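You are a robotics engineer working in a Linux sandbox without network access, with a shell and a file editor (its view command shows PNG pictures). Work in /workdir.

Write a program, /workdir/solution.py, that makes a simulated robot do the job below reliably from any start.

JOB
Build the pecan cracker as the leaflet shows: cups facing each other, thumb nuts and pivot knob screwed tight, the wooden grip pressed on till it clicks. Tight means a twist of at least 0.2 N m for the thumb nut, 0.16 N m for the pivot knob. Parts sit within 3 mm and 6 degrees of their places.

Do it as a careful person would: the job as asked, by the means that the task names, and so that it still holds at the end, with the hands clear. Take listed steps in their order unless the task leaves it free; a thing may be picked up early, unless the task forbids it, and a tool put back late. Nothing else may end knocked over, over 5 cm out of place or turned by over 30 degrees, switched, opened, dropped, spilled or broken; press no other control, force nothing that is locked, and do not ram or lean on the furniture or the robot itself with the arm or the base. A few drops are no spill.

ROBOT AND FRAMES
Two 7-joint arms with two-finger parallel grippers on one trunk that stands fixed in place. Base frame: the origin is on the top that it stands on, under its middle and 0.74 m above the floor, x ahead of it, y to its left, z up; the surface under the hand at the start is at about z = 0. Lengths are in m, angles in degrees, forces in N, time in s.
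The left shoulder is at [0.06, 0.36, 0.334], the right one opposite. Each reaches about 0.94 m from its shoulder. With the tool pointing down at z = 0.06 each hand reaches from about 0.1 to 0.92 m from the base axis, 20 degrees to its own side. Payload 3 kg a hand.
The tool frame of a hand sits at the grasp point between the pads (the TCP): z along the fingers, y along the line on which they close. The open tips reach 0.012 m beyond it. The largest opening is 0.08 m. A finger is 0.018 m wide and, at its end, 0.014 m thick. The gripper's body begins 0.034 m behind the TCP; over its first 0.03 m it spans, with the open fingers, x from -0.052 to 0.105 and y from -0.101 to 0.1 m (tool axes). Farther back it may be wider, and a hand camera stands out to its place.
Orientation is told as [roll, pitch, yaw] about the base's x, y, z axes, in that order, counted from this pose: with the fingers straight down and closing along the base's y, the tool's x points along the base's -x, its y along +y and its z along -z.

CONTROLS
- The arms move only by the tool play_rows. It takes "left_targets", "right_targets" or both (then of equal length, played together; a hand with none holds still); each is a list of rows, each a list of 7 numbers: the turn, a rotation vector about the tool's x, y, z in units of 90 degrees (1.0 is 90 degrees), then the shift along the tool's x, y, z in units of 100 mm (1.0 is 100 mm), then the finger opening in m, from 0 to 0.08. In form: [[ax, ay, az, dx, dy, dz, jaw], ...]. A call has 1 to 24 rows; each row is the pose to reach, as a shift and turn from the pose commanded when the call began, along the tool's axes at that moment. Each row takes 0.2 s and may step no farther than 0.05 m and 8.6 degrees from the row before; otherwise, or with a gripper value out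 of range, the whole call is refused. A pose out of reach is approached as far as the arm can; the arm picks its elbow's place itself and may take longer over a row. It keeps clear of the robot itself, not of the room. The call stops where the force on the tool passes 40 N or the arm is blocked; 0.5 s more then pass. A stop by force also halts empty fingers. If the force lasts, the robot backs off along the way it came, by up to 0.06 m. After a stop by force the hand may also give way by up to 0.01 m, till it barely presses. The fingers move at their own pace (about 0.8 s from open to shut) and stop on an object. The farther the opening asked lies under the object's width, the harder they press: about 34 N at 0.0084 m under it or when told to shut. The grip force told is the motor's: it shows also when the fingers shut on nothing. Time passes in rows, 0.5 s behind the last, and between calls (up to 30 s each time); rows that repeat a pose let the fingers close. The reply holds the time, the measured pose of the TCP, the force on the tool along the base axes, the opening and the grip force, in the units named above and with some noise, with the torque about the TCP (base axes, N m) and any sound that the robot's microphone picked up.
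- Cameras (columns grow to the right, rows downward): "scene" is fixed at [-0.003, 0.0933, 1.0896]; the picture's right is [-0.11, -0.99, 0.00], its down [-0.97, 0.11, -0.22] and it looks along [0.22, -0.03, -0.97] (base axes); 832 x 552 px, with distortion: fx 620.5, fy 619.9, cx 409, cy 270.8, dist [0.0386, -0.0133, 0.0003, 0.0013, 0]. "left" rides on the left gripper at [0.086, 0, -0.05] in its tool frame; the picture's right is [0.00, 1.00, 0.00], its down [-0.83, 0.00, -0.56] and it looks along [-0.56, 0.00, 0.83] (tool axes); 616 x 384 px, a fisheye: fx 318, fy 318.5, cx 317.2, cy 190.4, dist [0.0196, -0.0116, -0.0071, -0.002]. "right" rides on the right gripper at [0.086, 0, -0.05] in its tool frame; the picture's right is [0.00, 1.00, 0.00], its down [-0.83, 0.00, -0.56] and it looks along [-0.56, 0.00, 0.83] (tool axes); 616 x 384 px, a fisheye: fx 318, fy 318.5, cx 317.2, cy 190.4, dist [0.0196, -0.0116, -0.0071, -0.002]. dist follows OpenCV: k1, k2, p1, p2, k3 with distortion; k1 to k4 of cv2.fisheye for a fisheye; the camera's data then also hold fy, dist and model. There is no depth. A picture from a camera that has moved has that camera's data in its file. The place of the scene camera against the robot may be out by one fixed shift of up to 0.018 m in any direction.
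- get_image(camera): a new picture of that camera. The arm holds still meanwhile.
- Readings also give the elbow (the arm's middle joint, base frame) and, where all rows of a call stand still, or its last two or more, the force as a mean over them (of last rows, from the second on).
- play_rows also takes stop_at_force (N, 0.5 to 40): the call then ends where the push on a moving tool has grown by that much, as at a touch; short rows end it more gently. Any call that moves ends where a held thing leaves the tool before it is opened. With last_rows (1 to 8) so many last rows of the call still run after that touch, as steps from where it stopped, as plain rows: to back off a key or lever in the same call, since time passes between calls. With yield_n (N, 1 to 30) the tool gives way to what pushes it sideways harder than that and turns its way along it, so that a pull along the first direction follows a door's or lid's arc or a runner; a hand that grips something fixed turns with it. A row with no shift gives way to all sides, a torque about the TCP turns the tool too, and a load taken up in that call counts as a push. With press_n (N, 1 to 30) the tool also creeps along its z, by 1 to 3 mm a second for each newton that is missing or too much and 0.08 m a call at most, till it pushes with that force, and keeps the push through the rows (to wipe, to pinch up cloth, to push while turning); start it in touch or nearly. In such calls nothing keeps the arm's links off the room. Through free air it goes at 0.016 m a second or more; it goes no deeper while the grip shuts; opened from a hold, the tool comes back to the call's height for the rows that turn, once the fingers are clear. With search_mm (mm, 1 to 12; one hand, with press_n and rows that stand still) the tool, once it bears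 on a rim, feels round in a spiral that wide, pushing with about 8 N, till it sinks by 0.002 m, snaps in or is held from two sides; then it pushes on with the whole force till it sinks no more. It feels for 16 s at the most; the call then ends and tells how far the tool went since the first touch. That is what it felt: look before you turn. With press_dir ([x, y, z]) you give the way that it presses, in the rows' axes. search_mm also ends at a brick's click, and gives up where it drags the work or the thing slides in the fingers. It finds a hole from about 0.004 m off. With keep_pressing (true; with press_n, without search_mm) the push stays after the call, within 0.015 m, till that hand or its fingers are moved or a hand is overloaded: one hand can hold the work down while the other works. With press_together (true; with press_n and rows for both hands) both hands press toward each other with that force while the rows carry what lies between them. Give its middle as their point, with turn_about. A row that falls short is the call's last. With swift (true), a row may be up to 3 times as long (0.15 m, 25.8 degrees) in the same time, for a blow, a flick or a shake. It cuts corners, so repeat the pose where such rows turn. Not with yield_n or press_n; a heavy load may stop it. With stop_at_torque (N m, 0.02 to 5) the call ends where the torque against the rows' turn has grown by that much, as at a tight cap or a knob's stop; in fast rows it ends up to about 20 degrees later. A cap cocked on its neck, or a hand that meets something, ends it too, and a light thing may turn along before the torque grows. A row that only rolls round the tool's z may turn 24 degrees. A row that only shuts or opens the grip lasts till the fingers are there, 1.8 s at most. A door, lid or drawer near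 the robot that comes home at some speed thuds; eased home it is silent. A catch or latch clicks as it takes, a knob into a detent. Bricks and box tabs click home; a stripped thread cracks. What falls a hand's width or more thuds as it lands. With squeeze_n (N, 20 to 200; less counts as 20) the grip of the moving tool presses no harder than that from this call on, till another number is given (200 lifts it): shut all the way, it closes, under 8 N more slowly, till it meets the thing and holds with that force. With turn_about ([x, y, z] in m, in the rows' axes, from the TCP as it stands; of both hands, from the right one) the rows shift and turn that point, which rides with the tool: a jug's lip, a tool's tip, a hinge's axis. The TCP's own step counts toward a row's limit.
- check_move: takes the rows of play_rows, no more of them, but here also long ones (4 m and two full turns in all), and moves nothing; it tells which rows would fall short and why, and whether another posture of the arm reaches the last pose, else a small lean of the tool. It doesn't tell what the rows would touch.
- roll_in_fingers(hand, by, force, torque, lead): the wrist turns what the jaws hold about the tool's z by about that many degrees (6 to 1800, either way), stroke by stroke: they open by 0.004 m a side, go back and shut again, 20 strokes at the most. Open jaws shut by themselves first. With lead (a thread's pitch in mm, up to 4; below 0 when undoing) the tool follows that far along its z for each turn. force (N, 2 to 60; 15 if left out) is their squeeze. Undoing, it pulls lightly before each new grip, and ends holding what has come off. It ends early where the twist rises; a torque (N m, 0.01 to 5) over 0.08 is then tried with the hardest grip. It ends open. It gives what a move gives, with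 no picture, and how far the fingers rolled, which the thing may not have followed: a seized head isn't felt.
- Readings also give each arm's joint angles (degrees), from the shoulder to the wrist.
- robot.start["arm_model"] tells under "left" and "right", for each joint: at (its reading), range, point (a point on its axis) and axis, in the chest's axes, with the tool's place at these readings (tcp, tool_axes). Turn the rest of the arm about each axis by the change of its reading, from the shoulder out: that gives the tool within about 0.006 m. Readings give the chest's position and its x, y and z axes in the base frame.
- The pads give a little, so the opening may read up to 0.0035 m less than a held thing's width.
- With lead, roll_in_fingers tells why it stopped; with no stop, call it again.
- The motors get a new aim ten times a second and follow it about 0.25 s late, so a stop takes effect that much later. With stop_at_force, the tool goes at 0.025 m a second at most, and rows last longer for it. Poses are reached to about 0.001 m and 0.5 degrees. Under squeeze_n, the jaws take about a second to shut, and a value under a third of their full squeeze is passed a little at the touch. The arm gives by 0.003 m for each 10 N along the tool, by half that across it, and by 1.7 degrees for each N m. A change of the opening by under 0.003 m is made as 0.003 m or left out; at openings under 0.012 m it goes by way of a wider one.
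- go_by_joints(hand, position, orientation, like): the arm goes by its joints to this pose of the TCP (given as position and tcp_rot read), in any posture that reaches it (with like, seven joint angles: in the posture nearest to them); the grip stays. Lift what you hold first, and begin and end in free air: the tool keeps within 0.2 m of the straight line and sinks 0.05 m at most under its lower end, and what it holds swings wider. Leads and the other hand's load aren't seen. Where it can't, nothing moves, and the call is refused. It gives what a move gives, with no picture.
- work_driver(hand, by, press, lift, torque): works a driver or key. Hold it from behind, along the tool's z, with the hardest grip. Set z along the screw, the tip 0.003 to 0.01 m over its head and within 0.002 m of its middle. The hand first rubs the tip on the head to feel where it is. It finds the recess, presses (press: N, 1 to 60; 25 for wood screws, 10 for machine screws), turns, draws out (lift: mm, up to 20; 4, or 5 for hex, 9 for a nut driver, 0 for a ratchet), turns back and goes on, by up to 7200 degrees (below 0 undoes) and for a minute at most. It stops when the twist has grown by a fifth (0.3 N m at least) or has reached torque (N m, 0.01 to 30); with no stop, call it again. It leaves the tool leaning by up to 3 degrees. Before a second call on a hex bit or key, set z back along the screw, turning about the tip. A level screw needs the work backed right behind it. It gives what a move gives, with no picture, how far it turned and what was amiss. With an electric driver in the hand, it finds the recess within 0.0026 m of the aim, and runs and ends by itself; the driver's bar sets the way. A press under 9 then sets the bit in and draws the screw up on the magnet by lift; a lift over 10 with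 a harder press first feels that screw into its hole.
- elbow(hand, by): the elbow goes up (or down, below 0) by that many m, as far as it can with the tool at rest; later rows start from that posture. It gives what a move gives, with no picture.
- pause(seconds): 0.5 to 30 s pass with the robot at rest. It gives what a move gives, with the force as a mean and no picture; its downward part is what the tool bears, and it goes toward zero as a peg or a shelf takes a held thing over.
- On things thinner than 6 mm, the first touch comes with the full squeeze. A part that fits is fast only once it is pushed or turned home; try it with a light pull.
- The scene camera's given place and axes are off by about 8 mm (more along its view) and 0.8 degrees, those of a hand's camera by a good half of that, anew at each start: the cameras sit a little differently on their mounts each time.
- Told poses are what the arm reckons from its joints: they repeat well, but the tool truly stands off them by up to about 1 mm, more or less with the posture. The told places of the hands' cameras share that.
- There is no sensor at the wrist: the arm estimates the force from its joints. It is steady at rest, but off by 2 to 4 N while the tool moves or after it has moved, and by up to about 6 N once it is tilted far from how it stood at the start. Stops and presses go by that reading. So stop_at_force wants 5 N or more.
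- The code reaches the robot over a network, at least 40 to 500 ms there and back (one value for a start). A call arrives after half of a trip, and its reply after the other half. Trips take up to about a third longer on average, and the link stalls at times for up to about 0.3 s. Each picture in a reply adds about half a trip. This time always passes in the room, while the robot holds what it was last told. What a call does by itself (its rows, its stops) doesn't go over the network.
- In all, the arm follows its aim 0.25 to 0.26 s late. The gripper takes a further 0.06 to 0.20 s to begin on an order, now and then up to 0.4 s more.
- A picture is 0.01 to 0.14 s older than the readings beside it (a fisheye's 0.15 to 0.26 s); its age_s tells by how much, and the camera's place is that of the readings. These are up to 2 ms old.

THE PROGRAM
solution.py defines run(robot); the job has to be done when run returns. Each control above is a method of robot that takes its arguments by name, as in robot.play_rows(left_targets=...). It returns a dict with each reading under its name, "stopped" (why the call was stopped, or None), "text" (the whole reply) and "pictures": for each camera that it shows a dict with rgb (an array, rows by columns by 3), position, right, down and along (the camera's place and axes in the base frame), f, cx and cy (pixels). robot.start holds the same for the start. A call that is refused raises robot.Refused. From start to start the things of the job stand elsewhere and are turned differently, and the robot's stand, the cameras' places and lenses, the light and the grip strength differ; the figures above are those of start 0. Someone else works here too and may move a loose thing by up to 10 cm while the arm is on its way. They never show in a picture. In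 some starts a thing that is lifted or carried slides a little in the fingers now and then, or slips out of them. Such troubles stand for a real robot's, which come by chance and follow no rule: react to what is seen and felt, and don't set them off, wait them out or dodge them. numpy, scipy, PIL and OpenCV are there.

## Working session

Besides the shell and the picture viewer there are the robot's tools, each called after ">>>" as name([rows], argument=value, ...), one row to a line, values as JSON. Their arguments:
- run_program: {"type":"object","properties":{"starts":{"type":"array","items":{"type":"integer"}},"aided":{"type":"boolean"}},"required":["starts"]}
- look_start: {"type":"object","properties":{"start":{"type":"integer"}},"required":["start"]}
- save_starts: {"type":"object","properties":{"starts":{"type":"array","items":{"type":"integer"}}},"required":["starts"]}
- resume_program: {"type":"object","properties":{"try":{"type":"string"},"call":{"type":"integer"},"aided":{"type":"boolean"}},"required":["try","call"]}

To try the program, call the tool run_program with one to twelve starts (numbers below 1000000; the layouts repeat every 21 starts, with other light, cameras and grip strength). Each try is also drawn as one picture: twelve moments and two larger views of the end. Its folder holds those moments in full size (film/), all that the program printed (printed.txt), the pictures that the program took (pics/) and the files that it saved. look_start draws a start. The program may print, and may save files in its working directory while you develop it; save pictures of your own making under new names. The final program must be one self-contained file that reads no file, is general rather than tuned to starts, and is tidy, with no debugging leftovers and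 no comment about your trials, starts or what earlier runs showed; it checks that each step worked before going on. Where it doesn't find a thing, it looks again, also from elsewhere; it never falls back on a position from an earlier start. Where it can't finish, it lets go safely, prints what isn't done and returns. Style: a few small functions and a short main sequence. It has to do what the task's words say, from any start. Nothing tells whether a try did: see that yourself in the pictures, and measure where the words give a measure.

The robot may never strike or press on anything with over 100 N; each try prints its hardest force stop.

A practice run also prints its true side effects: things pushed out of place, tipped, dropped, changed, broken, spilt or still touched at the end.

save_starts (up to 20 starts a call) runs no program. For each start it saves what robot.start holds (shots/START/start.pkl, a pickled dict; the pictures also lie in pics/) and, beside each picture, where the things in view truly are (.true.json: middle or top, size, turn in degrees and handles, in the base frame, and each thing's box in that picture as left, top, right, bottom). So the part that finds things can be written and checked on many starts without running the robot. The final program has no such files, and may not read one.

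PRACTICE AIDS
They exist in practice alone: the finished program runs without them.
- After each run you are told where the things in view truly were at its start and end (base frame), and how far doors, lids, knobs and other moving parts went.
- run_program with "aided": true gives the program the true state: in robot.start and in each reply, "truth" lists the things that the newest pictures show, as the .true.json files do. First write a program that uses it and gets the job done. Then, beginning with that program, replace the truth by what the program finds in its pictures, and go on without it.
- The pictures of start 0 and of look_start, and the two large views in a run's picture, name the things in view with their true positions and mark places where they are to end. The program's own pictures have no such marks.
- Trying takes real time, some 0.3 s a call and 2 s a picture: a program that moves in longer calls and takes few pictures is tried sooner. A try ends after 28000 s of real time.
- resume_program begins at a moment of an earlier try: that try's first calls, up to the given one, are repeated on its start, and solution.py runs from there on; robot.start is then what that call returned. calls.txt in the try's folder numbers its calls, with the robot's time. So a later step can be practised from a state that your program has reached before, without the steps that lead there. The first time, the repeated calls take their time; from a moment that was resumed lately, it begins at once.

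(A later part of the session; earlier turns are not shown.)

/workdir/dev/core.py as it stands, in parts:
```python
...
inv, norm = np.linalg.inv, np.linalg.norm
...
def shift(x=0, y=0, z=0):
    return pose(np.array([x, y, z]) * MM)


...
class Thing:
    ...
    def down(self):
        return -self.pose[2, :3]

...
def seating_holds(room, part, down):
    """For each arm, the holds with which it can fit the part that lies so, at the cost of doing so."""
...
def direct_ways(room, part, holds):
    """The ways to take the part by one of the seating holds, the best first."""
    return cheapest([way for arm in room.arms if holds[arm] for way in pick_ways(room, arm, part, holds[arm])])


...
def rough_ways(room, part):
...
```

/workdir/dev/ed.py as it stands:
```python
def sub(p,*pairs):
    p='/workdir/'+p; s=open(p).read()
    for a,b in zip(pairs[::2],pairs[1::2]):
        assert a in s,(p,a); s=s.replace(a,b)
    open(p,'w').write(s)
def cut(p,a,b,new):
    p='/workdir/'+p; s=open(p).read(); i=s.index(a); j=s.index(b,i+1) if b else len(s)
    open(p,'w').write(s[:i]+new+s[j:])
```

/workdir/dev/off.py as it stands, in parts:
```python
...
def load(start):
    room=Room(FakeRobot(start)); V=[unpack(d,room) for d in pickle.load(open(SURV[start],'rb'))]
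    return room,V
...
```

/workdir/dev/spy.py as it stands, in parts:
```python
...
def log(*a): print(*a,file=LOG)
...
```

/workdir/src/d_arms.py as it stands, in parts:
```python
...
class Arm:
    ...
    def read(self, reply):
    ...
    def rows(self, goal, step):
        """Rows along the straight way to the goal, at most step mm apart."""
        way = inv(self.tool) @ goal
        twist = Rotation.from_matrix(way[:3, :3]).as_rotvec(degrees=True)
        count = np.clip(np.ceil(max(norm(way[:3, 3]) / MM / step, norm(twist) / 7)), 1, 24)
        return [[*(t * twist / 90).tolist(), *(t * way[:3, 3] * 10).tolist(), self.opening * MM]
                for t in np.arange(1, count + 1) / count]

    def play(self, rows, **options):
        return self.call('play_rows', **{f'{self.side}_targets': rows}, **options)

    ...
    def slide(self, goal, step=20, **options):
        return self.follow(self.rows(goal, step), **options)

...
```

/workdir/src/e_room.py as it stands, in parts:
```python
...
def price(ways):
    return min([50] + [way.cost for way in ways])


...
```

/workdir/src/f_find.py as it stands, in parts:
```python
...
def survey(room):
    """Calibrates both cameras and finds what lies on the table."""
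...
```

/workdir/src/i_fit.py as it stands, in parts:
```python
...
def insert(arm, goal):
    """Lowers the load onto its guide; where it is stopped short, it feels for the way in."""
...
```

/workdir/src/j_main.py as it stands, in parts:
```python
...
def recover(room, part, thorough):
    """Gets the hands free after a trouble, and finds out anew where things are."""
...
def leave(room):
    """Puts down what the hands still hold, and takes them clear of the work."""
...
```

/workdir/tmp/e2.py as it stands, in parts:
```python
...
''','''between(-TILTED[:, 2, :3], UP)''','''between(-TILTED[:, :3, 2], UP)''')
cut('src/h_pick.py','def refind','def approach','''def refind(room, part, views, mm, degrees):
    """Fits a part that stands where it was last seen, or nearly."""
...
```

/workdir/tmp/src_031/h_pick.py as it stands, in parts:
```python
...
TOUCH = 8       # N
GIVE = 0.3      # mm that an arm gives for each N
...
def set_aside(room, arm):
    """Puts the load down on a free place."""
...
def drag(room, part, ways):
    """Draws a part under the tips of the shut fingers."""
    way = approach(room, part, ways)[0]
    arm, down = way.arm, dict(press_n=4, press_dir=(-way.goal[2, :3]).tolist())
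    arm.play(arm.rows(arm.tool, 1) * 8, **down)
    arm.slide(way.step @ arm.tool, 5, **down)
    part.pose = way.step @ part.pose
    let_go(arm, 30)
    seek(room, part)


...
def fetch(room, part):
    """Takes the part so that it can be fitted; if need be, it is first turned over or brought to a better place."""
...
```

```bash
cd /workdir; for s in 117 123; do grep -v "^    look" runs/036_start$s/log.txt | sed -e 's/play_rows //' -e 's/  */ /g' | grep -B7 -m1 "does not reach" | cut -c1-400; echo; done;  grep -v "^    look" runs/036_start124/log.txt | sed -e 's/play_rows //' -e 's/  */ /g' | grep -B9 -m1 "is out of reach" | cut -c1-400; echo; grep -v "^    look" runs/036_start122/log.txt | sed -e 's/play_rows //' -e 's/  */ /g' | grep -B9 -A4 -m1 "limit at" | cut -c1-400
```

```text
 direct_ways shell guard 21 [('r', 2.1, 32), ('r', 2.1, 32), ('r', 2.1, 32)] 0.6s
# 930 pick shell guard
 > 931 1564s r go_by_joints @ [211.6 218.6 121.9] [-0.1, -0.1, 45.0] w34.7 F [1.9, -0.3, -1.7] T 0.16 [50, 28, 25, 116, -19, 39, 43] 
 > 932 1566s r 1x[ 0. -0. 0.] @ [210.5 219.1 121.8] [-0.1, -0.2, 45.0] w31.6 F [1.9, -0.2, -1.6] T 0.19 
 fit shell guard [934] (4, 4, 0.5) -> 0.81 moved [0.1 0.8 0. ] [-0. 0. -0.4]
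 > 935 1569s r 2x[-0.6 0.1 7.8] {'stop_at_force': 8} @ [211. 219.9 114.3] [-0.1, -0.1, 45.0] w31.6 F [1.1, -0.5, -0.1] T 0.14 
 > 936 1572s r 15x[ 0.4 -0.2 57.3] {'stop_at_force': 8} @ [211.7 219.4 68. ] [0.4, 0.1, 45.0] w31.6 F [2.2, 0.9, -0.5] T 0.2 [52, 35, 22, 115, -22, 34, 45] right hand out of reach, approached as far as the arm can: row 13 (row 13: the arm would meet the robot's body; short by 0.003 m and 0.0 degrees)
!! TROUBLE in pick shell guard : the hand does not reach there

 > 295 576s r go_by_joints @ [405. 96.7 176.8] [16.5, 6.3, 81.0] w8.1 F [1.1, -0.2, 1.5] T 0.06 [22, 25, 30, 110, -1, 61, -28] 
 > 296 578s r go_by_joints @ [173.1 219.8 102.4] [0.1, -19.7, 158.4] w8.1 F [1.7, -0.4, 1.8] T -0.02 [30, 38, 46, 120, -12, 32, -79] 
 > 297 579s r go_by_joints @ [145. 248.2 102. ] [0.2, -19.8, 158.6] w8.1 F [2.7, -2.6, 0.2] T 0.09 [36, 40, 43, 115, -12, 33, -77] 
 > 298 580s r 1x[-0. -0. 0.] @ [145. 248.2 102. ] [0.2, -19.8, 158.6] w0.0 F [2.5, -2.4, 0.2] T 0.09 
 fit ram [300] (4, 4, 0.5) -> 0.67 moved [-0.4 0.3 -0.1] [0. 0. 0.2]
 > 301 582s r 2x[2.5 0.1 7.4] {'stop_at_force': 8} @ [145.3 248. 94.4] [-0.2, -20.1, 158.8] w0.0 F [2.2, -1.1, 1.7] T 0.11 
 > 302 583s r 15x[19.2 0.2 53.9] {'stop_at_force': 8} @ [145.4 247.9 90.2] [-0.2, -20.1, 158.7] w0.0 F [2.2, -0.5, 2.2] T 0.07 [37, 41, 42, 115, -12, 31, -77] right hand out of reach, approached as far as the arm can: row 2 (row 2: the arm would meet the robot's body; short by 0.004 m and 0.0 degrees)
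!! TROUBLE in drag ram : the hand does not reach there

 > 400 790s l go_by_joints @ [ 245.1 -243.7 144.6] [0.1, 40.0, -19.8] w8.0 F [0.9, -1.5, 2.9] T -0.03 [60, 45, 6, 80, 23, 85, 38] 
 > 401 791s l go_by_joints @ [ 242.5 -179.3 239. ] [2.6, 18.6, -20.3] w8.0 F [0.2, -0.3, 0.1] T -0.1 [65, 17, 3, 108, 12, 70, 42] 
 > 402 793s l go_by_joints @ [225.3 -86.7 299.5] [-0.2, -0.2, -24.0] w8.0 F [0.1, 1.0, 1.0] T 0.22 [66, -10, 4, 135, 1, 54, 45] 
 > 403 794s l go_by_joints @ [ 178.4 -160.9 211.7] [-13.0, 18.6, 9.7] w8.0 F [-1.0, 1.3, 2.6] T 0.4 [68, 4, 6, 136, 36, 34, 57] 
 > 404 796s l go_by_joints @ [ 175.2 -160.9 113.1] [0.0, 29.9, 60.2] w8.0 F [-2.8, 2.0, 2.3] T 0.39 [52, 19, 28, 136, 68, 12, 71] 
 > 405 797s l go_by_joints @ [ 134.8 -161.1 112.6] [-0.1, 29.8, 59.9] w8.0 F [-3.3, 1.4, 4.1] T 0.42 [54, 19, 32, 137, 73, 8, 71] 
 best_sighting keeper plate [399, 407, 390, 393] 0.89 ([96.0, -227.0, 4.0], 'lean 0', array([-0., -0., 1.])) | TRUE [] 4.8s
 direct_ways keeper plate 0 [] 0.0s
# 407 pick keeper plate
!! TROUBLE in pick keeper plate : the place is out of reach

 > 967 1724s l go_by_joints @ [153.3 -80.6 115.4] [-5.8, -12.0, -135.5] w19.5 F [-1.6, 1.4, 0.2] T 0.25 [35, 11, 40, 147, 16, 25, -76] head pan, tilt: [6.6, 66.7]
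 > 968 1726s l go_by_joints @ [188.4 -0.3 109.3] [0.0, -14.5, -134.0] w19.5 F [-1.1, 1.3, 0.4] T 0.09 [59, 1, 13, 160, 46, 18, -105] head pan, tilt: [6.6, 66.7]
 > 969 1728s l go_by_joints @ [160. -0.8 80.8] [-0.1, -14.5, -134.0] w19.5 F [-1.7, 2.2, -0.2] T 0.16 [61, 6, 18, 159, 57, 12, -111] head pan, tilt: [6.6, 66.7]
# 971 check_hold left
 fit toggle link [971] (0.2, 0.2, 0.2) -> 0.83 moved [ 0. -0.1 -0. ] [ 0. -0.1 -0. ]
 fit toggle link [971] (3, 0.4, 3) -> 0.83 moved [ 0.5 -0.1 -0.5] [ 0. -0. 0.]
 fit toggle link [971] (3, 0.4, 3) -> 0.84 moved [-1.2 -0.2 0.9] [ 0. -0.6 -0.1]
 fit toggle link [971] (6, 0.4, 6) -> 0.83 moved [-2.1 -0.1 1.8] [-0. -1. 0.1]
 > 972 1732s l 9x[ 8.6 -0.2 33.8] {'stop_at_force': 8} @ [159.9 -0.9 45.9] [0.2, -14.2, -134.0] w19.5 F [-2.8, 1.8, 1.2] T 0.14 [64, 15, 16, 155, 71, 8, -125] head pan, tilt: [6.6, 66.7]
 > 973 1736s l 16x[ 8.2 -0.2 30.8] {'stop_at_force': 8} @ [159.9 -0.3 16.2] [0.0, -14.4, -133.9] w19.5 F [-1.3, 2.0, 0.0] T 0.1 [60, 22, 20, 150, 83, 4, -138] head pan, tilt: [6.6, 66.7] | stopped in row 16 (left hand): the force on the tool passed its limit at 40 N (the readings are from after the stop); the commanded pose is now the measured one
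# 973 let_go left
 > 974 1737s l 1x[0. 0. 0.] @ [159.9 -0.3 16.2] [0.0, -14.4, -134.0] w30.4 F [-0.6, 1.7, -0.1] T 0.09 [60, 22, 20, 150, 83, 4, -138] head pan, tilt: [6.6, 66.7]
 > 975 1740s l 9x[-16.2 0. -63. ] @ [159.4 -0.2 81.8] [0.0, -14.3, -134.0] w30.4 F [-1.5, 0.5, -1.0] T -0.04 [65, 6, 14, 159, 58, 12, -111] head pan, tilt: [6.6, 66.7]
 direct_ways toggle link 9 [('r', 1.6, 38), ('r', 1.7, 38), ('r', 2.8, 29)] 0.3s
```

```bash
cd /workdir; grep -v "^    look\|^    >\|^   fit\|merit\|REFUSED\|inspect\|let_go" runs/036_start124/log.txt | sed -e 's/  */ /g' | sed -n '/install keeper/,/install thumb/p' | cut -c1-200; grep "^    >" runs/036_start124/log.txt | grep press_dir | sed -e 's/  */ /g' -e "s/{.*}//" | cut -c1-250
```

```text
# 203 install keeper plate
 direct_ways keeper plate 0 [] 0.0s
 rough_ways keeper plate 0 [] 7.9s
 blocker keeper plate None
 drag_ways keeper plate 60 [('l', 3.9, 0), ('l', 4.0, 0), ('l', 4.0, 0)] 28.0s
# 203 drag keeper plate
# 216 seek keeper plate
 best_sighting keeper plate [223, 227] 0.75 ([90.0, -233.0, 4.0], 'lean 0', array([ 0., -0., 1.])) | TRUE [] 2.5s
 best_sighting keeper plate [230, 240, 223, 227] 0.90 ([89.0, -234.0, 4.0], 'lean 0', array([-0., -0., 1.])) | TRUE [] 4.2s
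 direct_ways keeper plate 0 [] 0.0s
 rough_ways keeper plate 0 [] 7.8s
 blocker keeper plate None
 drag_ways keeper plate 73 [('l', 3.9, 0), ('l', 4.0, 0), ('l', 4.3, 0)] 29.5s
# 240 drag keeper plate
# 264 seek keeper plate
 best_sighting keeper plate [269, 274] 0.86 ([96.0, -228.0, 4.0], 'lean 0', array([-0., -0., 1.])) | TRUE [] 3.5s
 best_sighting keeper plate [281, 293, 269, 274] 0.92 ([96.0, -227.0, 4.0], 'lean 0', array([-0., 0., 1.])) | TRUE [] 4.4s
 direct_ways keeper plate 0 [] 0.0s
 rough_ways keeper plate 10 [('l', 18.2, 59), ('l', 19.4, 55), ('l', 19.5, 50)] 6.8s
 blocker keeper plate None
 drag_ways keeper plate 80 [('l', 5.0, 0), ('l', 5.1, 0), ('l', 5.6, 0)] 24.1s
# 293 drag keeper plate
# 310 seek keeper plate
 best_sighting keeper plate [314, 321] 0.86 ([97.0, -228.0, 4.0], 'lean 0', array([-0., 0., 1.])) | TRUE [] 4.1s
 best_sighting keeper plate [325, 333, 314, 321] 0.91 ([96.0, -227.0, 4.0], 'lean 0', array([-0., 0., 1.])) | TRUE [] 5.0s
 direct_ways keeper plate 0 [] 0.0s
 rough_ways keeper plate 10 [('l', 18.8, 59), ('l', 19.8, 55), ('l', 20.0, 50)] 7.6s
 blocker keeper plate None
 drag_ways keeper plate 94 [('r', 4.5, 0), ('r', 4.6, 0), ('l', 4.6, 0)] 35.4s
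# 333 drag keeper plate
# 354 seek keeper plate
 best_sighting keeper plate [357, 360] 0.83 ([96.0, -229.0, 4.0], 'lean 0', array([-0., 0., 1.])) | TRUE [] 3.6s
 best_sighting keeper plate [363, 367, 357, 360] 0.82 ([96.0, -229.0, 4.0], 'lean 0', array([0., 0., 1.])) | TRUE [] 4.4s
 direct_ways keeper plate 0 [] 0.0s
 rough_ways keeper plate 10 [('l', 19.7, 59), ('l', 19.9, 55), ('l', 20.7, 50)] 8.3s
 blocker keeper plate None
 drag_ways keeper plate 71 [('l', 4.6, 0), ('l', 4.7, 0), ('l', 4.7, 0)] 35.3s
# 367 drag keeper plate
# 386 seek keeper plate
 best_sighting keeper plate [390, 393] 0.83 ([96.0, -227.0, 4.0], 'lean 0', array([0., 0., 1.])) | TRUE [] 3.6s
 best_sighting keeper plate [399, 407, 390, 393] 0.89 ([96.0, -227.0, 4.0], 'lean 0', array([-0., -0., 1.])) | TRUE [] 4.8s
 direct_ways keeper plate 0 [] 0.0s
# 407 pick keeper plate
!! TROUBLE in pick keeper plate : the place is out of reach
!! TROUBLE in install keeper plate : the place is out of reach
# 407 recover keeper plate
# 407 seek keeper plate
 best_sighting keeper plate [410, 418] 0.88 ([96.0, -227.0, 4.0], 'lean 0', array([-0., 0., 1.])) | TRUE [] 4.3s
# 418 install keeper plate
 direct_ways keeper plate 0 [] 0.0s
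 rough_ways keeper plate 10 [('l', 19.4, 59), ('l', 20.5, 55), ('l', 20.7, 50)] 8.5s
 blocker keeper plate None
 drag_ways keeper plate 97 [('l', 4.8, 0), ('l', 4.8, 0), ('l', 4.8, 0)] 41.9s
# 418 drag keeper plate
# 436 seek keeper plate
 best_sighting keeper plate [441, 445] 0.77 ([97.0, -228.0, 4.0], 'lean 0', array([-0., -0., 1.])) | TRUE [] 3.6s
 best_sighting keeper plate [457, 470, 441, 445] 0.85 ([96.0, -227.0, 4.0], 'lean 0', array([-0., -0., 1.])) | TRUE [] 5.0s
 direct_ways keeper plate 0 [] 0.0s
 rough_ways keeper plate 10 [('l', 19.6, 59), ('l', 20.6, 55), ('l', 20.8, 50)] 8.8s
 blocker keeper plate None
 drag_ways keeper plate 84 [('l', 5.5, 0), ('l', 5.6, 0), ('l', 5.6, 0)] 43.8s
# 470 drag keeper plate
# 488 seek keeper plate
 best_sighting keeper plate [495, 498] 0.85 ([103.0, -222.0, 4.0], 'lean 0', array([-0., -0., 1.])) | TRUE [] 4.2s
 best_sighting keeper plate [501, 512, 495, 498] 0.86 ([103.0, -223.0, 3.0], 'lean 0', array([-0., 0., 1.])) | TRUE [] 5.4s
 direct_ways keeper plate 0 [] 0.0s
 rough_ways keeper plate 8 [('l', 12.0, 52), ('l', 13.2, 43), ('l', 13.4, 48)] 5.5s
 blocker keeper plate None
 drag_ways keeper plate 88 [('l', 5.4, 0), ('l', 5.5, 0), ('l', 5.7, 0)] 36.1s
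# 512 drag keeper plate
# 532 seek keeper plate
 best_sighting keeper plate [536, 540] 0.81 ([104.0, -222.0, 4.0], 'lean 0', array([-0., -0., 1.])) | TRUE [] 3.2s
 best_sighting keeper plate [549, 556, 536, 540] 0.89 ([103.0, -222.0, 4.0], 'lean 0', array([-0., -0., 1.])) | TRUE [] 5.2s
 direct_ways keeper plate 0 [] 0.0s
 rough_ways keeper plate 8 [('l', 12.0, 52), ('l', 13.3, 43), ('l', 13.6, 48)] 5.4s
 blocker keeper plate None
 drag_ways keeper plate 100 [('l', 5.3, 0), ('l', 5.3, 0), ('r', 5.3, 0)] 52.1s
# 556 drag keeper plate
# 573 seek keeper plate
 best_sighting keeper plate [577, 581] 0.87 ([168.0, -196.0, 4.0], 'lean 0', array([0., 0., 1.])) | TRUE [] 3.7s
 best_sighting keeper plate [585, 590, 577, 581] 0.85 ([168.0, -196.0, 4.0], 'lean 0', array([-0., 0., 1.])) | TRUE [] 4.9s
 direct_ways keeper plate 0 [] 0.0s
 rough_ways keeper plate 18 [('l', 3.0, 48), ('l', 3.2, 48), ('l', 3.2, 48)] 1.2s
# 590 pick keeper plate
# 606 set_aside left
 spare_ways left 8 [('l', 2.0, 40), ('l', 2.0, 40), ('l', 2.1, 40)] 1.2s
# 611 check_hold left
 direct_ways keeper plate 12 [('r', 1.5, 48), ('r', 1.5, 48), ('l', 2.0, 48)] 0.1s
# 615 pick keeper plate
# 637 aim right
# 641 check_hold right
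# 647 check_hold right
# 651 insert right
# 655 measure keeper plate
 MEASURED keeper plate 0.6 mm 0.3 deg [ 0.6 -0. 0. ] [ 0.2 0.1 -179.7] | 
# 661 true_up keeper plate
# 661 install thumb nut
 > 155 252s r play_rows 1x[-0. 0. 0.]  @ [ 420.9 -246.9 53.2] [0.5, -0.9, 96.9] w39.9 F [1.4, 1.4, -1.9] T 0.16 [20, 12, -1, 158, 7, 10, -85] the right tool went since the first touch: [0.0007, -0.0012, -0.0297] | stopped in row 1 (right hand): it sa
 > 212 361s l play_rows 8x[-0. -0. -0.]  @ [ 95. -225.2 28.5] [0.1, 45.0, 29.5] w0.0 F [-1.6, -0.1, 3.7] T 0.28 
 > 213 367s l play_rows 24x[-79.2 44.2 -78.6]  @ [ 170. -131.9 29.1] [0.1, 45.0, 29.5] w0.0 F [-0.1, -0.5, 4.9] T 0.02 
 > 260 470s l play_rows 8x[ 0. -0. 0.]  @ [ 65.5 -213.6 22.3] [-0.3, -20.1, -75.3] w0.0 F [-1.5, 1.6, 4.4] T 0.38 
 > 261 476s l play_rows 24x[ 41.1 111.7 -15.3]  @ [ 162.1 -142.8 14.5] [-0.4, -20.2, -75.3] w0.0 F [-4.8, -0.5, 4.2] T 0.12 
 > 307 573s l play_rows 8x[ 0. 0. -0.]  @ [ 100.3 -224.3 24.1] [0.0, -19.9, -114.5] w0.0 F [-1.7, 1.8, 2.5] T 0.27 
 > 308 577s l play_rows 17x[ 72.5 -21.4 -26. ]  @ [ 111.6 -153.7 16.6] [0.0, -19.9, -114.5] w0.0 F [-1.8, 1.0, 1.4] T 0.21 [58, 35, 25, 140, 16, -8, -53] stopped in row 17 (left hand): the arm was blocked (arm near the robot's body); the commanded po
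 > 350 672s r play_rows 8x[-0. 0. 0.]  @ [ 77. -197.4 25.5] [-0.4, 44.9, 64.6] w0.0 F [0.0, 0.9, -0.1] T 0.21 
 > 351 677s r play_rows 24x[-74.9 -57.9 -73.7]  @ [ 173. -127.6 15.2] [-0.2, 45.2, 64.8] w0.0 F [-7.4, -0.8, 7.3] T 0.45 
 > 383 755s l play_rows 8x[-0. 0. 0.]  @ [ 73.9 -201.9 24.5] [0.0, -19.8, -129.8] w0.0 F [-2.2, 1.4, 1.6] T 0.31 
 > 384 761s l play_rows 24x[109.6 29.4 -39.1]  @ [ 170.9 -131.1 16.6] [0.0, -19.8, -129.8] w0.0 F [-2.0, 0.5, 1.0] T 0.09 
 > 432 865s l play_rows 8x[ 0. -0. 0.]  @ [ 71.2 -204.3 28.2] [-0.3, 45.1, 35.1] w0.0 F [-1.5, 0.1, 4.0] T 0.22 
 > 433 870s l play_rows 24x[-84.9 1.5 -84.8]  @ [ 169.5 -134.6 29.8] [-0.3, 45.1, 34.6] w0.0 F [-1.8, 1.0, 4.9] T 0.36 
 > 484 985s l play_rows 8x[0. 0. 0.]  @ [ 78. -202. 24.5] [0.0, 25.4, 125.4] w0.0 F [-2.7, 1.2, 2.3] T 0.38 
 > 485 991s l play_rows 24x[ -1.3 -120. -0.3]  @ [ 174.6 -131.4 14.7] [0.1, 25.4, 125.4] w0.0 F [-5.8, 0.4, 5.0] T 0.26 
 > 528 1090s l play_rows 8x[-0. 0. 0.]  @ [ 135.6 -239. 27.6] [0.1, 45.0, 15.6] w0.0 F [-1.1, -0.6, 3.8] T 0.08 
 > 529 1094s l play_rows 16x[-36.2 61.7 -35.8]  @ [ 168.1 -165.9 26.6] [0.0, 45.0, 15.7] w0.0 F [-1.7, 0.4, 3.8] T 0.1 
 > 570 1184s l play_rows 8x[ 0. -0. -0.]  @ [ 87.9 -195.6 23.2] [0.0, -20.1, -59.1] w0.0 F [-2.7, 1.4, 1.8] T 0.36 
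 > 571 1190s l play_rows 24x[-19.2 118.2 7.4]  @ [ 199.4 -152.5 19.9] [0.0, -20.1, -59.1] w0.0 F [-1.6, 1.6, 0.4] T 0.16 
```

```bash
cd /workdir; cat > dev/t45.py <<'E'
import re,glob,sys,numpy as np,pickle
sys.path.insert(0,'dev')
for f in sorted(glob.glob('/workdir/runs/02[5-9]_*/log.txt')+glob.glob('/workdir/runs/03*/log.txt')):
    L=open(f).read().splitlines()
    for i,l in enumerate(L):
        if l.startswith('#') and ' drag ' in l:
            name=l.split(' drag ')[1]; P=[]; look=None; after=None
            for x in L[i+1:i+90]:
                if x.strip().startswith('look') and not look: look=int(x.split()[1])
                if 'press_dir' in x:
                    m=re.search(r'@ \[(.*?)\] \[(.*?)\] w([\d.]+) F \[(.*?)\]',x); P.append((np.array(m[1].split(),float),m[2],m[4]))
                if 'best_sighting' in x:
                    m=re.search(r'\(\[(.*?)\]',x); after=m and np.array(m[1].split(','),float); break
                if x.startswith('!!'): break
            if len(P)<2 or after is None: continue
            st=pickle.load(open(f.replace('log.txt','v/%d.pkl'%look),'rb'))['state']
            names='base leaflet pan anvil ram keeper nut nut nut spacer lever knob link grip guard'.split()
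            c=[t['pose'][:3,3]*1e3 for n,t in zip(names,st['things']) if n in name and t['pose'] is not None]
            c=min(c,key=lambda p:np.linalg.norm(p-P[0][0]))
            print(f.split('/')[3],name,'tilt',P[0][1].split(',')[1],'yaw',P[0][1].split(',')[2],'hand',(P[1][0]-P[0][0]).round(),'part',(after-c)[:2].round(),'F',P[1][2])
E
python3 dev/t45.py
```

```text
028_start0 grip tilt  25.3 yaw  111.3 hand [ 69.  40. -16.] part [-12.  15.] F -0.7, 0.0, -0.7
028_start18 ram tilt  -19.8 yaw  111.3 hand [ 20. -77.  -0.] part [ 16. -72.] F -1.3, 2.5, 3.6
028_start18 thumb nut tilt  -0.1 yaw  -0.1 hand [40. 69. -0.] part [33. 56.] F -0.4, -1.8, 7.1
028_start20 ram tilt  -0.2 yaw  137.2 hand [ 1. 80. -0.] part [ 0. 84.] F 2.5, -2.8, 4.3
028_start20 ram tilt  0.0 yaw  -28.2 hand [ -0. -80.   0.] part [  0. -74.] F 1.8, 0.9, 2.9
028_start20 ram tilt  -0.1 yaw  -42.9 hand [-1. 80.  0.] part [-4. 83.] F 1.9, -2.0, 2.0
028_start20 ram tilt  0.0 yaw  -133.0 hand [  1. -80.  -0.] part [ -0. -75.] F 2.2, 3.6, 3.6
028_start20 ram tilt  -0.1 yaw  17.0 hand [  0. -79.   0.] part [  0. -75.] F 1.7, 2.5, 3.8
028_start20 ram tilt  0.0 yaw  32.1 hand [-0. 80.  0.] part [-2. 89.] F 3.1, -1.8, 2.7
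028_start20 ram tilt  0.0 yaw  137.3 hand [ 1. 80.  0.] part [ 4. 89.] F 2.1, -1.9, 2.7
028_start20 ram tilt  0.0 yaw  17.7 hand [  1. -80.   0.] part [  1. -73.] F 2.6, 6.2, 5.6
028_start20 ram tilt  0.3 yaw  -42.7 hand [ 1. 80. -0.] part [-1. 81.] F 0.9, -2.8, 4.7
028_start20 ram tilt  -0.2 yaw  -133.5 hand [ -1. -80.  -0.] part [ -0. -73.] F 1.6, 0.5, 2.1
028_start20 ram tilt  -0.3 yaw  -148.2 hand [  0. -81.  -6.] part [ -1. -46.] F 2.9, 1.8, 0.3
028_start20 ram tilt  25.0 yaw  -163.6 hand [ 0. 80. -0.] part [ 4. 38.] F 2.6, -3.3, 2.8
028_start20 ram tilt  0.0 yaw  30.7 hand [ 1. 79.  0.] part [ 0. 86.] F 2.9, -2.6, 3.2
028_start20 ram tilt  -0.2 yaw  136.0 hand [ 0. 79.  0.] part [-1. 81.] F 3.6, -4.9, 4.8
028_start20 ram tilt  0.0 yaw  -45.2 hand [  0. -80.   0.] part [  0. -73.] F 0.9, 5.7, 4.1
028_start20 ram tilt  -0.2 yaw  134.9 hand [ 1. 79. -1.] part [ 0. 77.] F 2.3, -3.2, 4.6
028_start20 ram tilt  0.1 yaw  29.8 hand [  0. -79.   0.] part [  2. -76.] F 1.9, 1.0, 4.5
028_start20 ram tilt  0.1 yaw  -30.4 hand [  1. -79.   0.] part [  1. -73.] F 2.1, 6.4, 6.9
028_start20 ram tilt  -0.1 yaw  44.4 hand [  1. -80.   0.] part [ -0. -74.] F 2.4, 1.6, 3.5
028_start20 ram tilt  -0.1 yaw  -31.4 hand [ 0. 80. -0.] part [ 2. 87.] F 0.6, -3.9, 5.8
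028_start20 ram tilt  -0.2 yaw  134.2 hand [-21. -77.  -0.] part [-19. -68.] F 0.3, 3.1, 3.0
028_start20 ram tilt  0.1 yaw  148.5 hand [ 0. 79.  0.] part [ 0. 70.] F 2.4, -5.0, 5.4
028_start20 ram tilt  0.1 yaw  -136.6 hand [-0. 79.  0.] part [-3. 86.] F 3.0, -3.4, 2.6
028_start20 ram tilt  0.0 yaw  43.6 hand [  0. -78.  -0.] part [  5. -78.] F 1.2, 1.7, 2.9
028_start20 ram tilt  0.1 yaw  -91.5 hand [-79.   0.  -7.] part [-17.   6.] F 6.9, 1.1, 3.0
028_start20 ram tilt  0.1 yaw  -0.3 hand [ 40. -69.  -8.] part [ 31. -43.] F -0.7, 3.8, 4.5
028_start20 ram tilt  25.0 yaw  -138.3 hand [ 1. 80.  0.] part [ 2. 50.] F 1.5, -1.2, 3.8
028_start20 ram tilt  25.2 yaw  -154.0 hand [ 0. 79. -1.] part [ 2. 61.] F 3.9, -2.9, 5.6
028_start20 ram tilt  -0.1 yaw  130.6 hand [-20.  76.  -0.] part [-19.  80.] F 2.6, -3.0, 3.8
028_start4 thumb nut tilt  -0.1 yaw  -28.8 hand [ -1. -80.  -5.] part [ -7. -19.] F 1.2, -0.6, 1.6
028_start4 thumb nut tilt  0.0 yaw  -28.1 hand [-0. 80. -8.] part [-149.  190.] F -0.1, -2.0, 0.9
028_start4 thumb nut tilt  0.0 yaw  -135.5 hand [ -0. -80.  -6.] part [ -7. -19.] F 0.8, 1.4, 4.9
028_start4 thumb nut tilt  0.0 yaw  43.5 hand [ 1. 80. -7.] part [-11.  -0.] F 0.6, -1.4, 1.6
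028_start4 thumb nut tilt  0.3 yaw  -135.4 hand [-0. 80. -9.] part [-7. -1.] F 0.7, -1.4, 1.2
028_start4 thumb nut tilt  -0.3 yaw  43.7 hand [  1.  80. -10.] part [-7. 24.] F 0.6, -1.9, 1.6
028_start4 thumb nut tilt  25.3 yaw  165.2 hand [  0.  79. -13.] part [-7. 23.] F -0.8, -2.1, 1.1
028_start4 thumb nut tilt  25.0 yaw  165.9 hand [ 21. -77. -11.] part [-7.  0.] F 0.0, 0.4, 1.3
028_start4 thumb nut tilt  -0.1 yaw  13.6 hand [ -0.  80. -14.] part [-7.  0.] F 0.7, -2.2, 1.5
028_start4 thumb nut tilt  0.0 yaw  15.4 hand [ 1. 80. -9.] part [-7. 20.] F 3.3, -1.0, 0.5
028_start4 thumb nut tilt  25.0 yaw  133.7 hand [  0.  80. -11.] part [-10.  -0.] F 0.0, -1.7, 0.7
028_start4 thumb nut tilt  24.8 yaw  -135.1 hand [  0.  81. -14.] part [-11.   5.] F -0.5, -1.2, 0.6
028_start4 thumb nut tilt  0.1 yaw  -137.4 hand [  0.  80. -10.] part [-132.  131.] F 1.1, -2.7, 1.3
028_start4 thumb nut tilt  -20.0 yaw  -44.9 hand [ -1.  80. -14.] part [-7.  6.] F 0.9, -0.5, 1.5
028_start4 thumb nut tilt  -0.2 yaw  -14.5 hand [-0. 80. -6.] part [-7. 21.] F 1.1, -2.6, -0.1
028_start4 thumb nut tilt  24.9 yaw  134.6 hand [  0.  80. -13.] part [-11.   7.] F 0.4, -0.7, 1.0
028_start4 thumb nut tilt  0.0 yaw  28.1 hand [  1.  80. -10.] part [-6. 21.] F -0.3, -1.7, 0.7
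029_start27 shell pan tilt  -20.2 yaw  91.7 hand [ 81. -88.  -7.] part [ 51. -48.] F -0.9, 0.5, 2.2
029_start27 shell pan tilt  24.9 yaw  -34.0 hand [ 27. -29.  -5.] part [ 17. -23.] F -0.8, -1.3, 1.5
029_start36 shell pan tilt  24.8 yaw  -5.0 hand [ 39. -11.  -9.] part [ 51. -56.] F 0.1, 1.1, 1.8
029_start39 ram tilt  45.2 yaw  -39.2 hand [ 54. -60.  -8.] part [-3. -3.] F -2.1, -1.0, 2.2
029_start39 ram tilt  -19.9 yaw  110.7 hand [ 67. -44. -12.] part [-3. -4.] F 0.6, 0.6, 0.0
029_start39 ram tilt  25.1 yaw  -23.6 hand [ 67. -44. -11.] part [-1. -5.] F 0.0, -0.8, 2.4
029_start39 ram tilt  45.2 yaw  -68.3 hand [ 52. -60.  -8.] part [ 22. -33.] F 0.6, 1.7, -1.8
029_start40 keeper plate tilt  -19.9 yaw  -75.4 hand [ 96.  70. -10.] part [-0. -0.] F -5.5, -3.7, 5.8
029_start40 keeper plate tilt  -20.4 yaw  -119.9 hand [96. 71. -6.] part [33. 29.] F -3.6, 0.1, 0.8
030_start43 shell guard tilt  25.2 yaw  -97.7 hand [113.  39. -13.] part [ 9. 18.] F 2.4, 0.1, 1.4
030_start50 thumb nut tilt  -0.3 yaw  58.5 hand [-102.   63.  -17.] part [-24.  22.] F -0.7, 0.5, 1.0
030_start60 ram tilt  44.9 yaw  -38.5 hand [ 53. -60.  -6.] part [-3. -3.] F 3.3, 0.7, 2.6
030_start60 ram tilt  -19.9 yaw  110.5 hand [ 53. -60. -14.] part [-3. -4.] F 1.5, -0.9, -0.6
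030_start60 ram tilt  25.2 yaw  -24.2 hand [ 53. -60.  -8.] part [-0. -7.] F 0.7, 2.2, 2.7
030_start60 ram tilt  44.9 yaw  -68.7 hand [ 53. -60. -13.] part [  3. -11.] F -2.7, 0.8, -1.3
030_start60 ram tilt  -20.1 yaw  143.3 hand [ 36. -72.  -7.] part [  2. -13.] F 2.3, 0.9, 1.7
030_start60 ram tilt  25.0 yaw  -94.9 hand [ 16. -78.  -0.] part [  4. -61.] F 1.4, 0.9, 4.0
036_start120 shell pan tilt  25.0 yaw  -5.1 hand [ 38. -10.  -3.] part [32. -9.] F -4.4, 1.2, 5.7
036_start123 ram tilt  45.0 yaw  -9.0 hand [ 35. -72.  -9.] part [-3. -3.] F 0.2, 1.4, 0.9
036_start123 ram tilt  -20.0 yaw  111.0 hand [ 35. -71. -15.] part [-2. -8.] F -0.8, 2.1, 1.0
036_start123 ram tilt  25.1 yaw  -111.0 hand [ 35. -72.  -8.] part [ -0. -16.] F 0.9, 2.7, 0.1
036_start124 keeper plate tilt  45.0 yaw  29.5 hand [75. 93.  1.] part [2. 3.] F -0.1, -0.5, 4.9
036_start124 keeper plate tilt  -20.1 yaw  -75.3 hand [97. 71. -8.] part [7. 6.] F -4.8, -0.5, 4.2
036_start124 keeper plate tilt  -19.9 yaw  -114.5 hand [11. 71. -8.] part [ 1. -1.] F -1.8, 1.0, 1.4
036_start124 keeper plate tilt  44.9 yaw  64.6 hand [ 96.  70. -10.] part [-0. -2.] F -7.4, -0.8, 7.3
036_start124 keeper plate tilt  -19.8 yaw  -129.8 hand [97. 71. -8.] part [0. 2.] F -2.0, 0.5, 1.0
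036_start124 keeper plate tilt  45.1 yaw  35.1 hand [98. 70.  2.] part [ 1. -1.] F -1.8, 1.0, 4.9
036_start124 keeper plate tilt  25.4 yaw  125.4 hand [ 97.  71. -10.] part [7. 5.] F -5.8, 0.4, 5.0
036_start124 keeper plate tilt  45.0 yaw  15.6 hand [32. 73. -1.] part [1. 1.] F -1.7, 0.4, 3.8
036_start124 keeper plate tilt  -20.1 yaw  -59.1 hand [112.  43.  -3.] part [65. 26.] F -1.6, 1.6, 0.4
036_start125 ram tilt  0.0 yaw  25.2 hand [ 42. -68.  -0.] part [ 43. -61.] F -1.4, 5.3, 6.7
036_start132 shell pan tilt  -20.0 yaw  106.5 hand [ 80. -89.  -1.] part [ 75. -67.] F 1.7, 2.6, 0.4
036_start133 thumb nut tilt  -19.9 yaw  -178.9 hand [ -31. -116.  -13.] part [-6. -3.] F 2.1, 2.0, 2.4
```

```bash
cd /workdir; cat dev/x_drop.py; ls dev; cat dev/build.py
```

```text
G.rng=None; G.dropped=set()
def _rng():
    if G.rng is None: G.rng=np.random.default_rng(int(abs(G.spy.start['left_position'][0])*1e4))
    return G.rng
def _drop(arm,move=None):
    G.dropped.add(arm.load); log('@@ DROP',arm.load.name,(arm.tool[:3,3]*1e3).round())
    arm.opening=min(80,arm.width+12)
    if move is None: arm.play(arm.rows(arm.tool,1))
    else: arm.play(arm.rows(pose(move)@arm.tool,20))
    arm.robot.pause(seconds=1.5)
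    if arm.tool[2,3]<0.12: arm.play(arm.rows(shift(z=30)@arm.tool,20))
    arm.jaws(0)
    raise Trouble('drop test: still held')
_lift=lift
def lift(arm,mm):
    _lift(arm,mm); r=_rng()
    if arm.load and arm.load not in G.dropped and r.random()<0.22:
        if r.random()<0.7:
            q,ok=arm.solve((shift(z=20)@arm.tool@turn('xy',(r.uniform(-25,25),r.uniform(-35,35))))[None],arm.q[None])
            if ok[0] and is_clear(arm,arm.q,q[0],G.room.obstacles(arm)) and arm.gaps(q,G.room.obstacles(arm))>0.02: arm.swing(q[0])
        _drop(arm)
_aim=aim
def aim(room,arm):
    r=_rng()
    if arm.load not in G.dropped and r.random()<0.15:
        w=room.go(seat_ways(room,arm,arm.load,Hold(inv(arm.held),arm.width),-1))
        T=shift(*r.uniform(-35,35,2),15)@arm.tool
        q,ok=arm.solve(T[None],arm.q[None])
        if ok[0] and arm.gaps(q,room.obstacles(arm))>0.015: arm.swing(q[0])
        _drop(arm)
    return _aim(room,arm)
ba0.py
build.py
cam0.py
core.py
crop.py
e1.py
e2.py
e3.py
e4.py
ed.py
geo.py
lg.sh
lib0.py
map.py
mb.py
mb2.py
mp.py
mp2.py
mp3.py
mp4.py
mr.py
off.py
rel.py
show.py
spy.py
sum.sh
t1.py
t10.py
t11.py
t12.py
t13.py
t14.py
t15.py
t16.py
t17.py
t18.py
t19.py
t2.py
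t20.py
t21.py
t22.py
t23.py
t24.py
t25.py
t26.py
t27.py
t28.py
t29.py
t3.py
t30.py
t31.py
t32.py
t33.py
t34.py
t35.py
t36.py
t37.py
t38.py
t39.py
t4.py
t40.py
t41.py
t42.py
t43.py
t44.py
t45.py
t5.py
t6.py
t7.py
t8.py
t9.py
tri.py
x1.py
x2.py
x3.py
x4.py
x7.py
x8.py
x_drop.py
xall.py
import sys,glob,os
src='\n\n'.join(open(f).read() for f in sorted(glob.glob('/workdir/src/*.py')))
open('/workdir/dev/core.py','w').write(src)
extra=''
for f in sys.argv[1:]:
    if f.endswith('.py'): extra+='\n\n'+open(f).read()
    elif f.endswith('.pkl'): extra+='\n\nRESUME=%r\n'%open(f,'rb').read()
if sys.argv[1:]: open('/workdir/solution.py','w').write(src+extra)
print(len(src.splitlines()),'lines')
```

```bash
cd /workdir; python3 - <<'E'
import sys; sys.path.insert(0,'dev')
from ed import *
sub('src/h_pick.py',"""    arm, down = way.arm, dict(press_n=4, press_dir=(-way.goal[2, :3]).tolist())
    arm.play(arm.rows(arm.tool, 1) * 8, **down)
    arm.slide(way.step @ arm.tool, 5, **down)
""","""    arm = way.arm
    arm.slide(shift(z=-9) @ arm.tool, 1, stop_at_force=TOUCH)
    arm.slide(shift(z=-GIVE * max(0, TOUCH - arm.push)) @ arm.tool)
    arm.slide(way.step @ arm.tool, 5, stop_at_force=20)
""")
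E
cat > dev/x_drag.py <<'E'
def MAIN(room):
    survey(room)
    for part in room.parts:
        if not direct_ways(room, part, seating_holds(room, part, part.down())) and price(rough_ways(room, part)) > 7:
            try:
                arm = fetch(room, part)
                set_aside(room, arm)
            except Trouble as e:
                print(part.name, e); recover(room, part, False)
    leave(room)
E
python3 dev/build.py dev/spy.py dev/x_drag.py
```

```text
1876 lines
```

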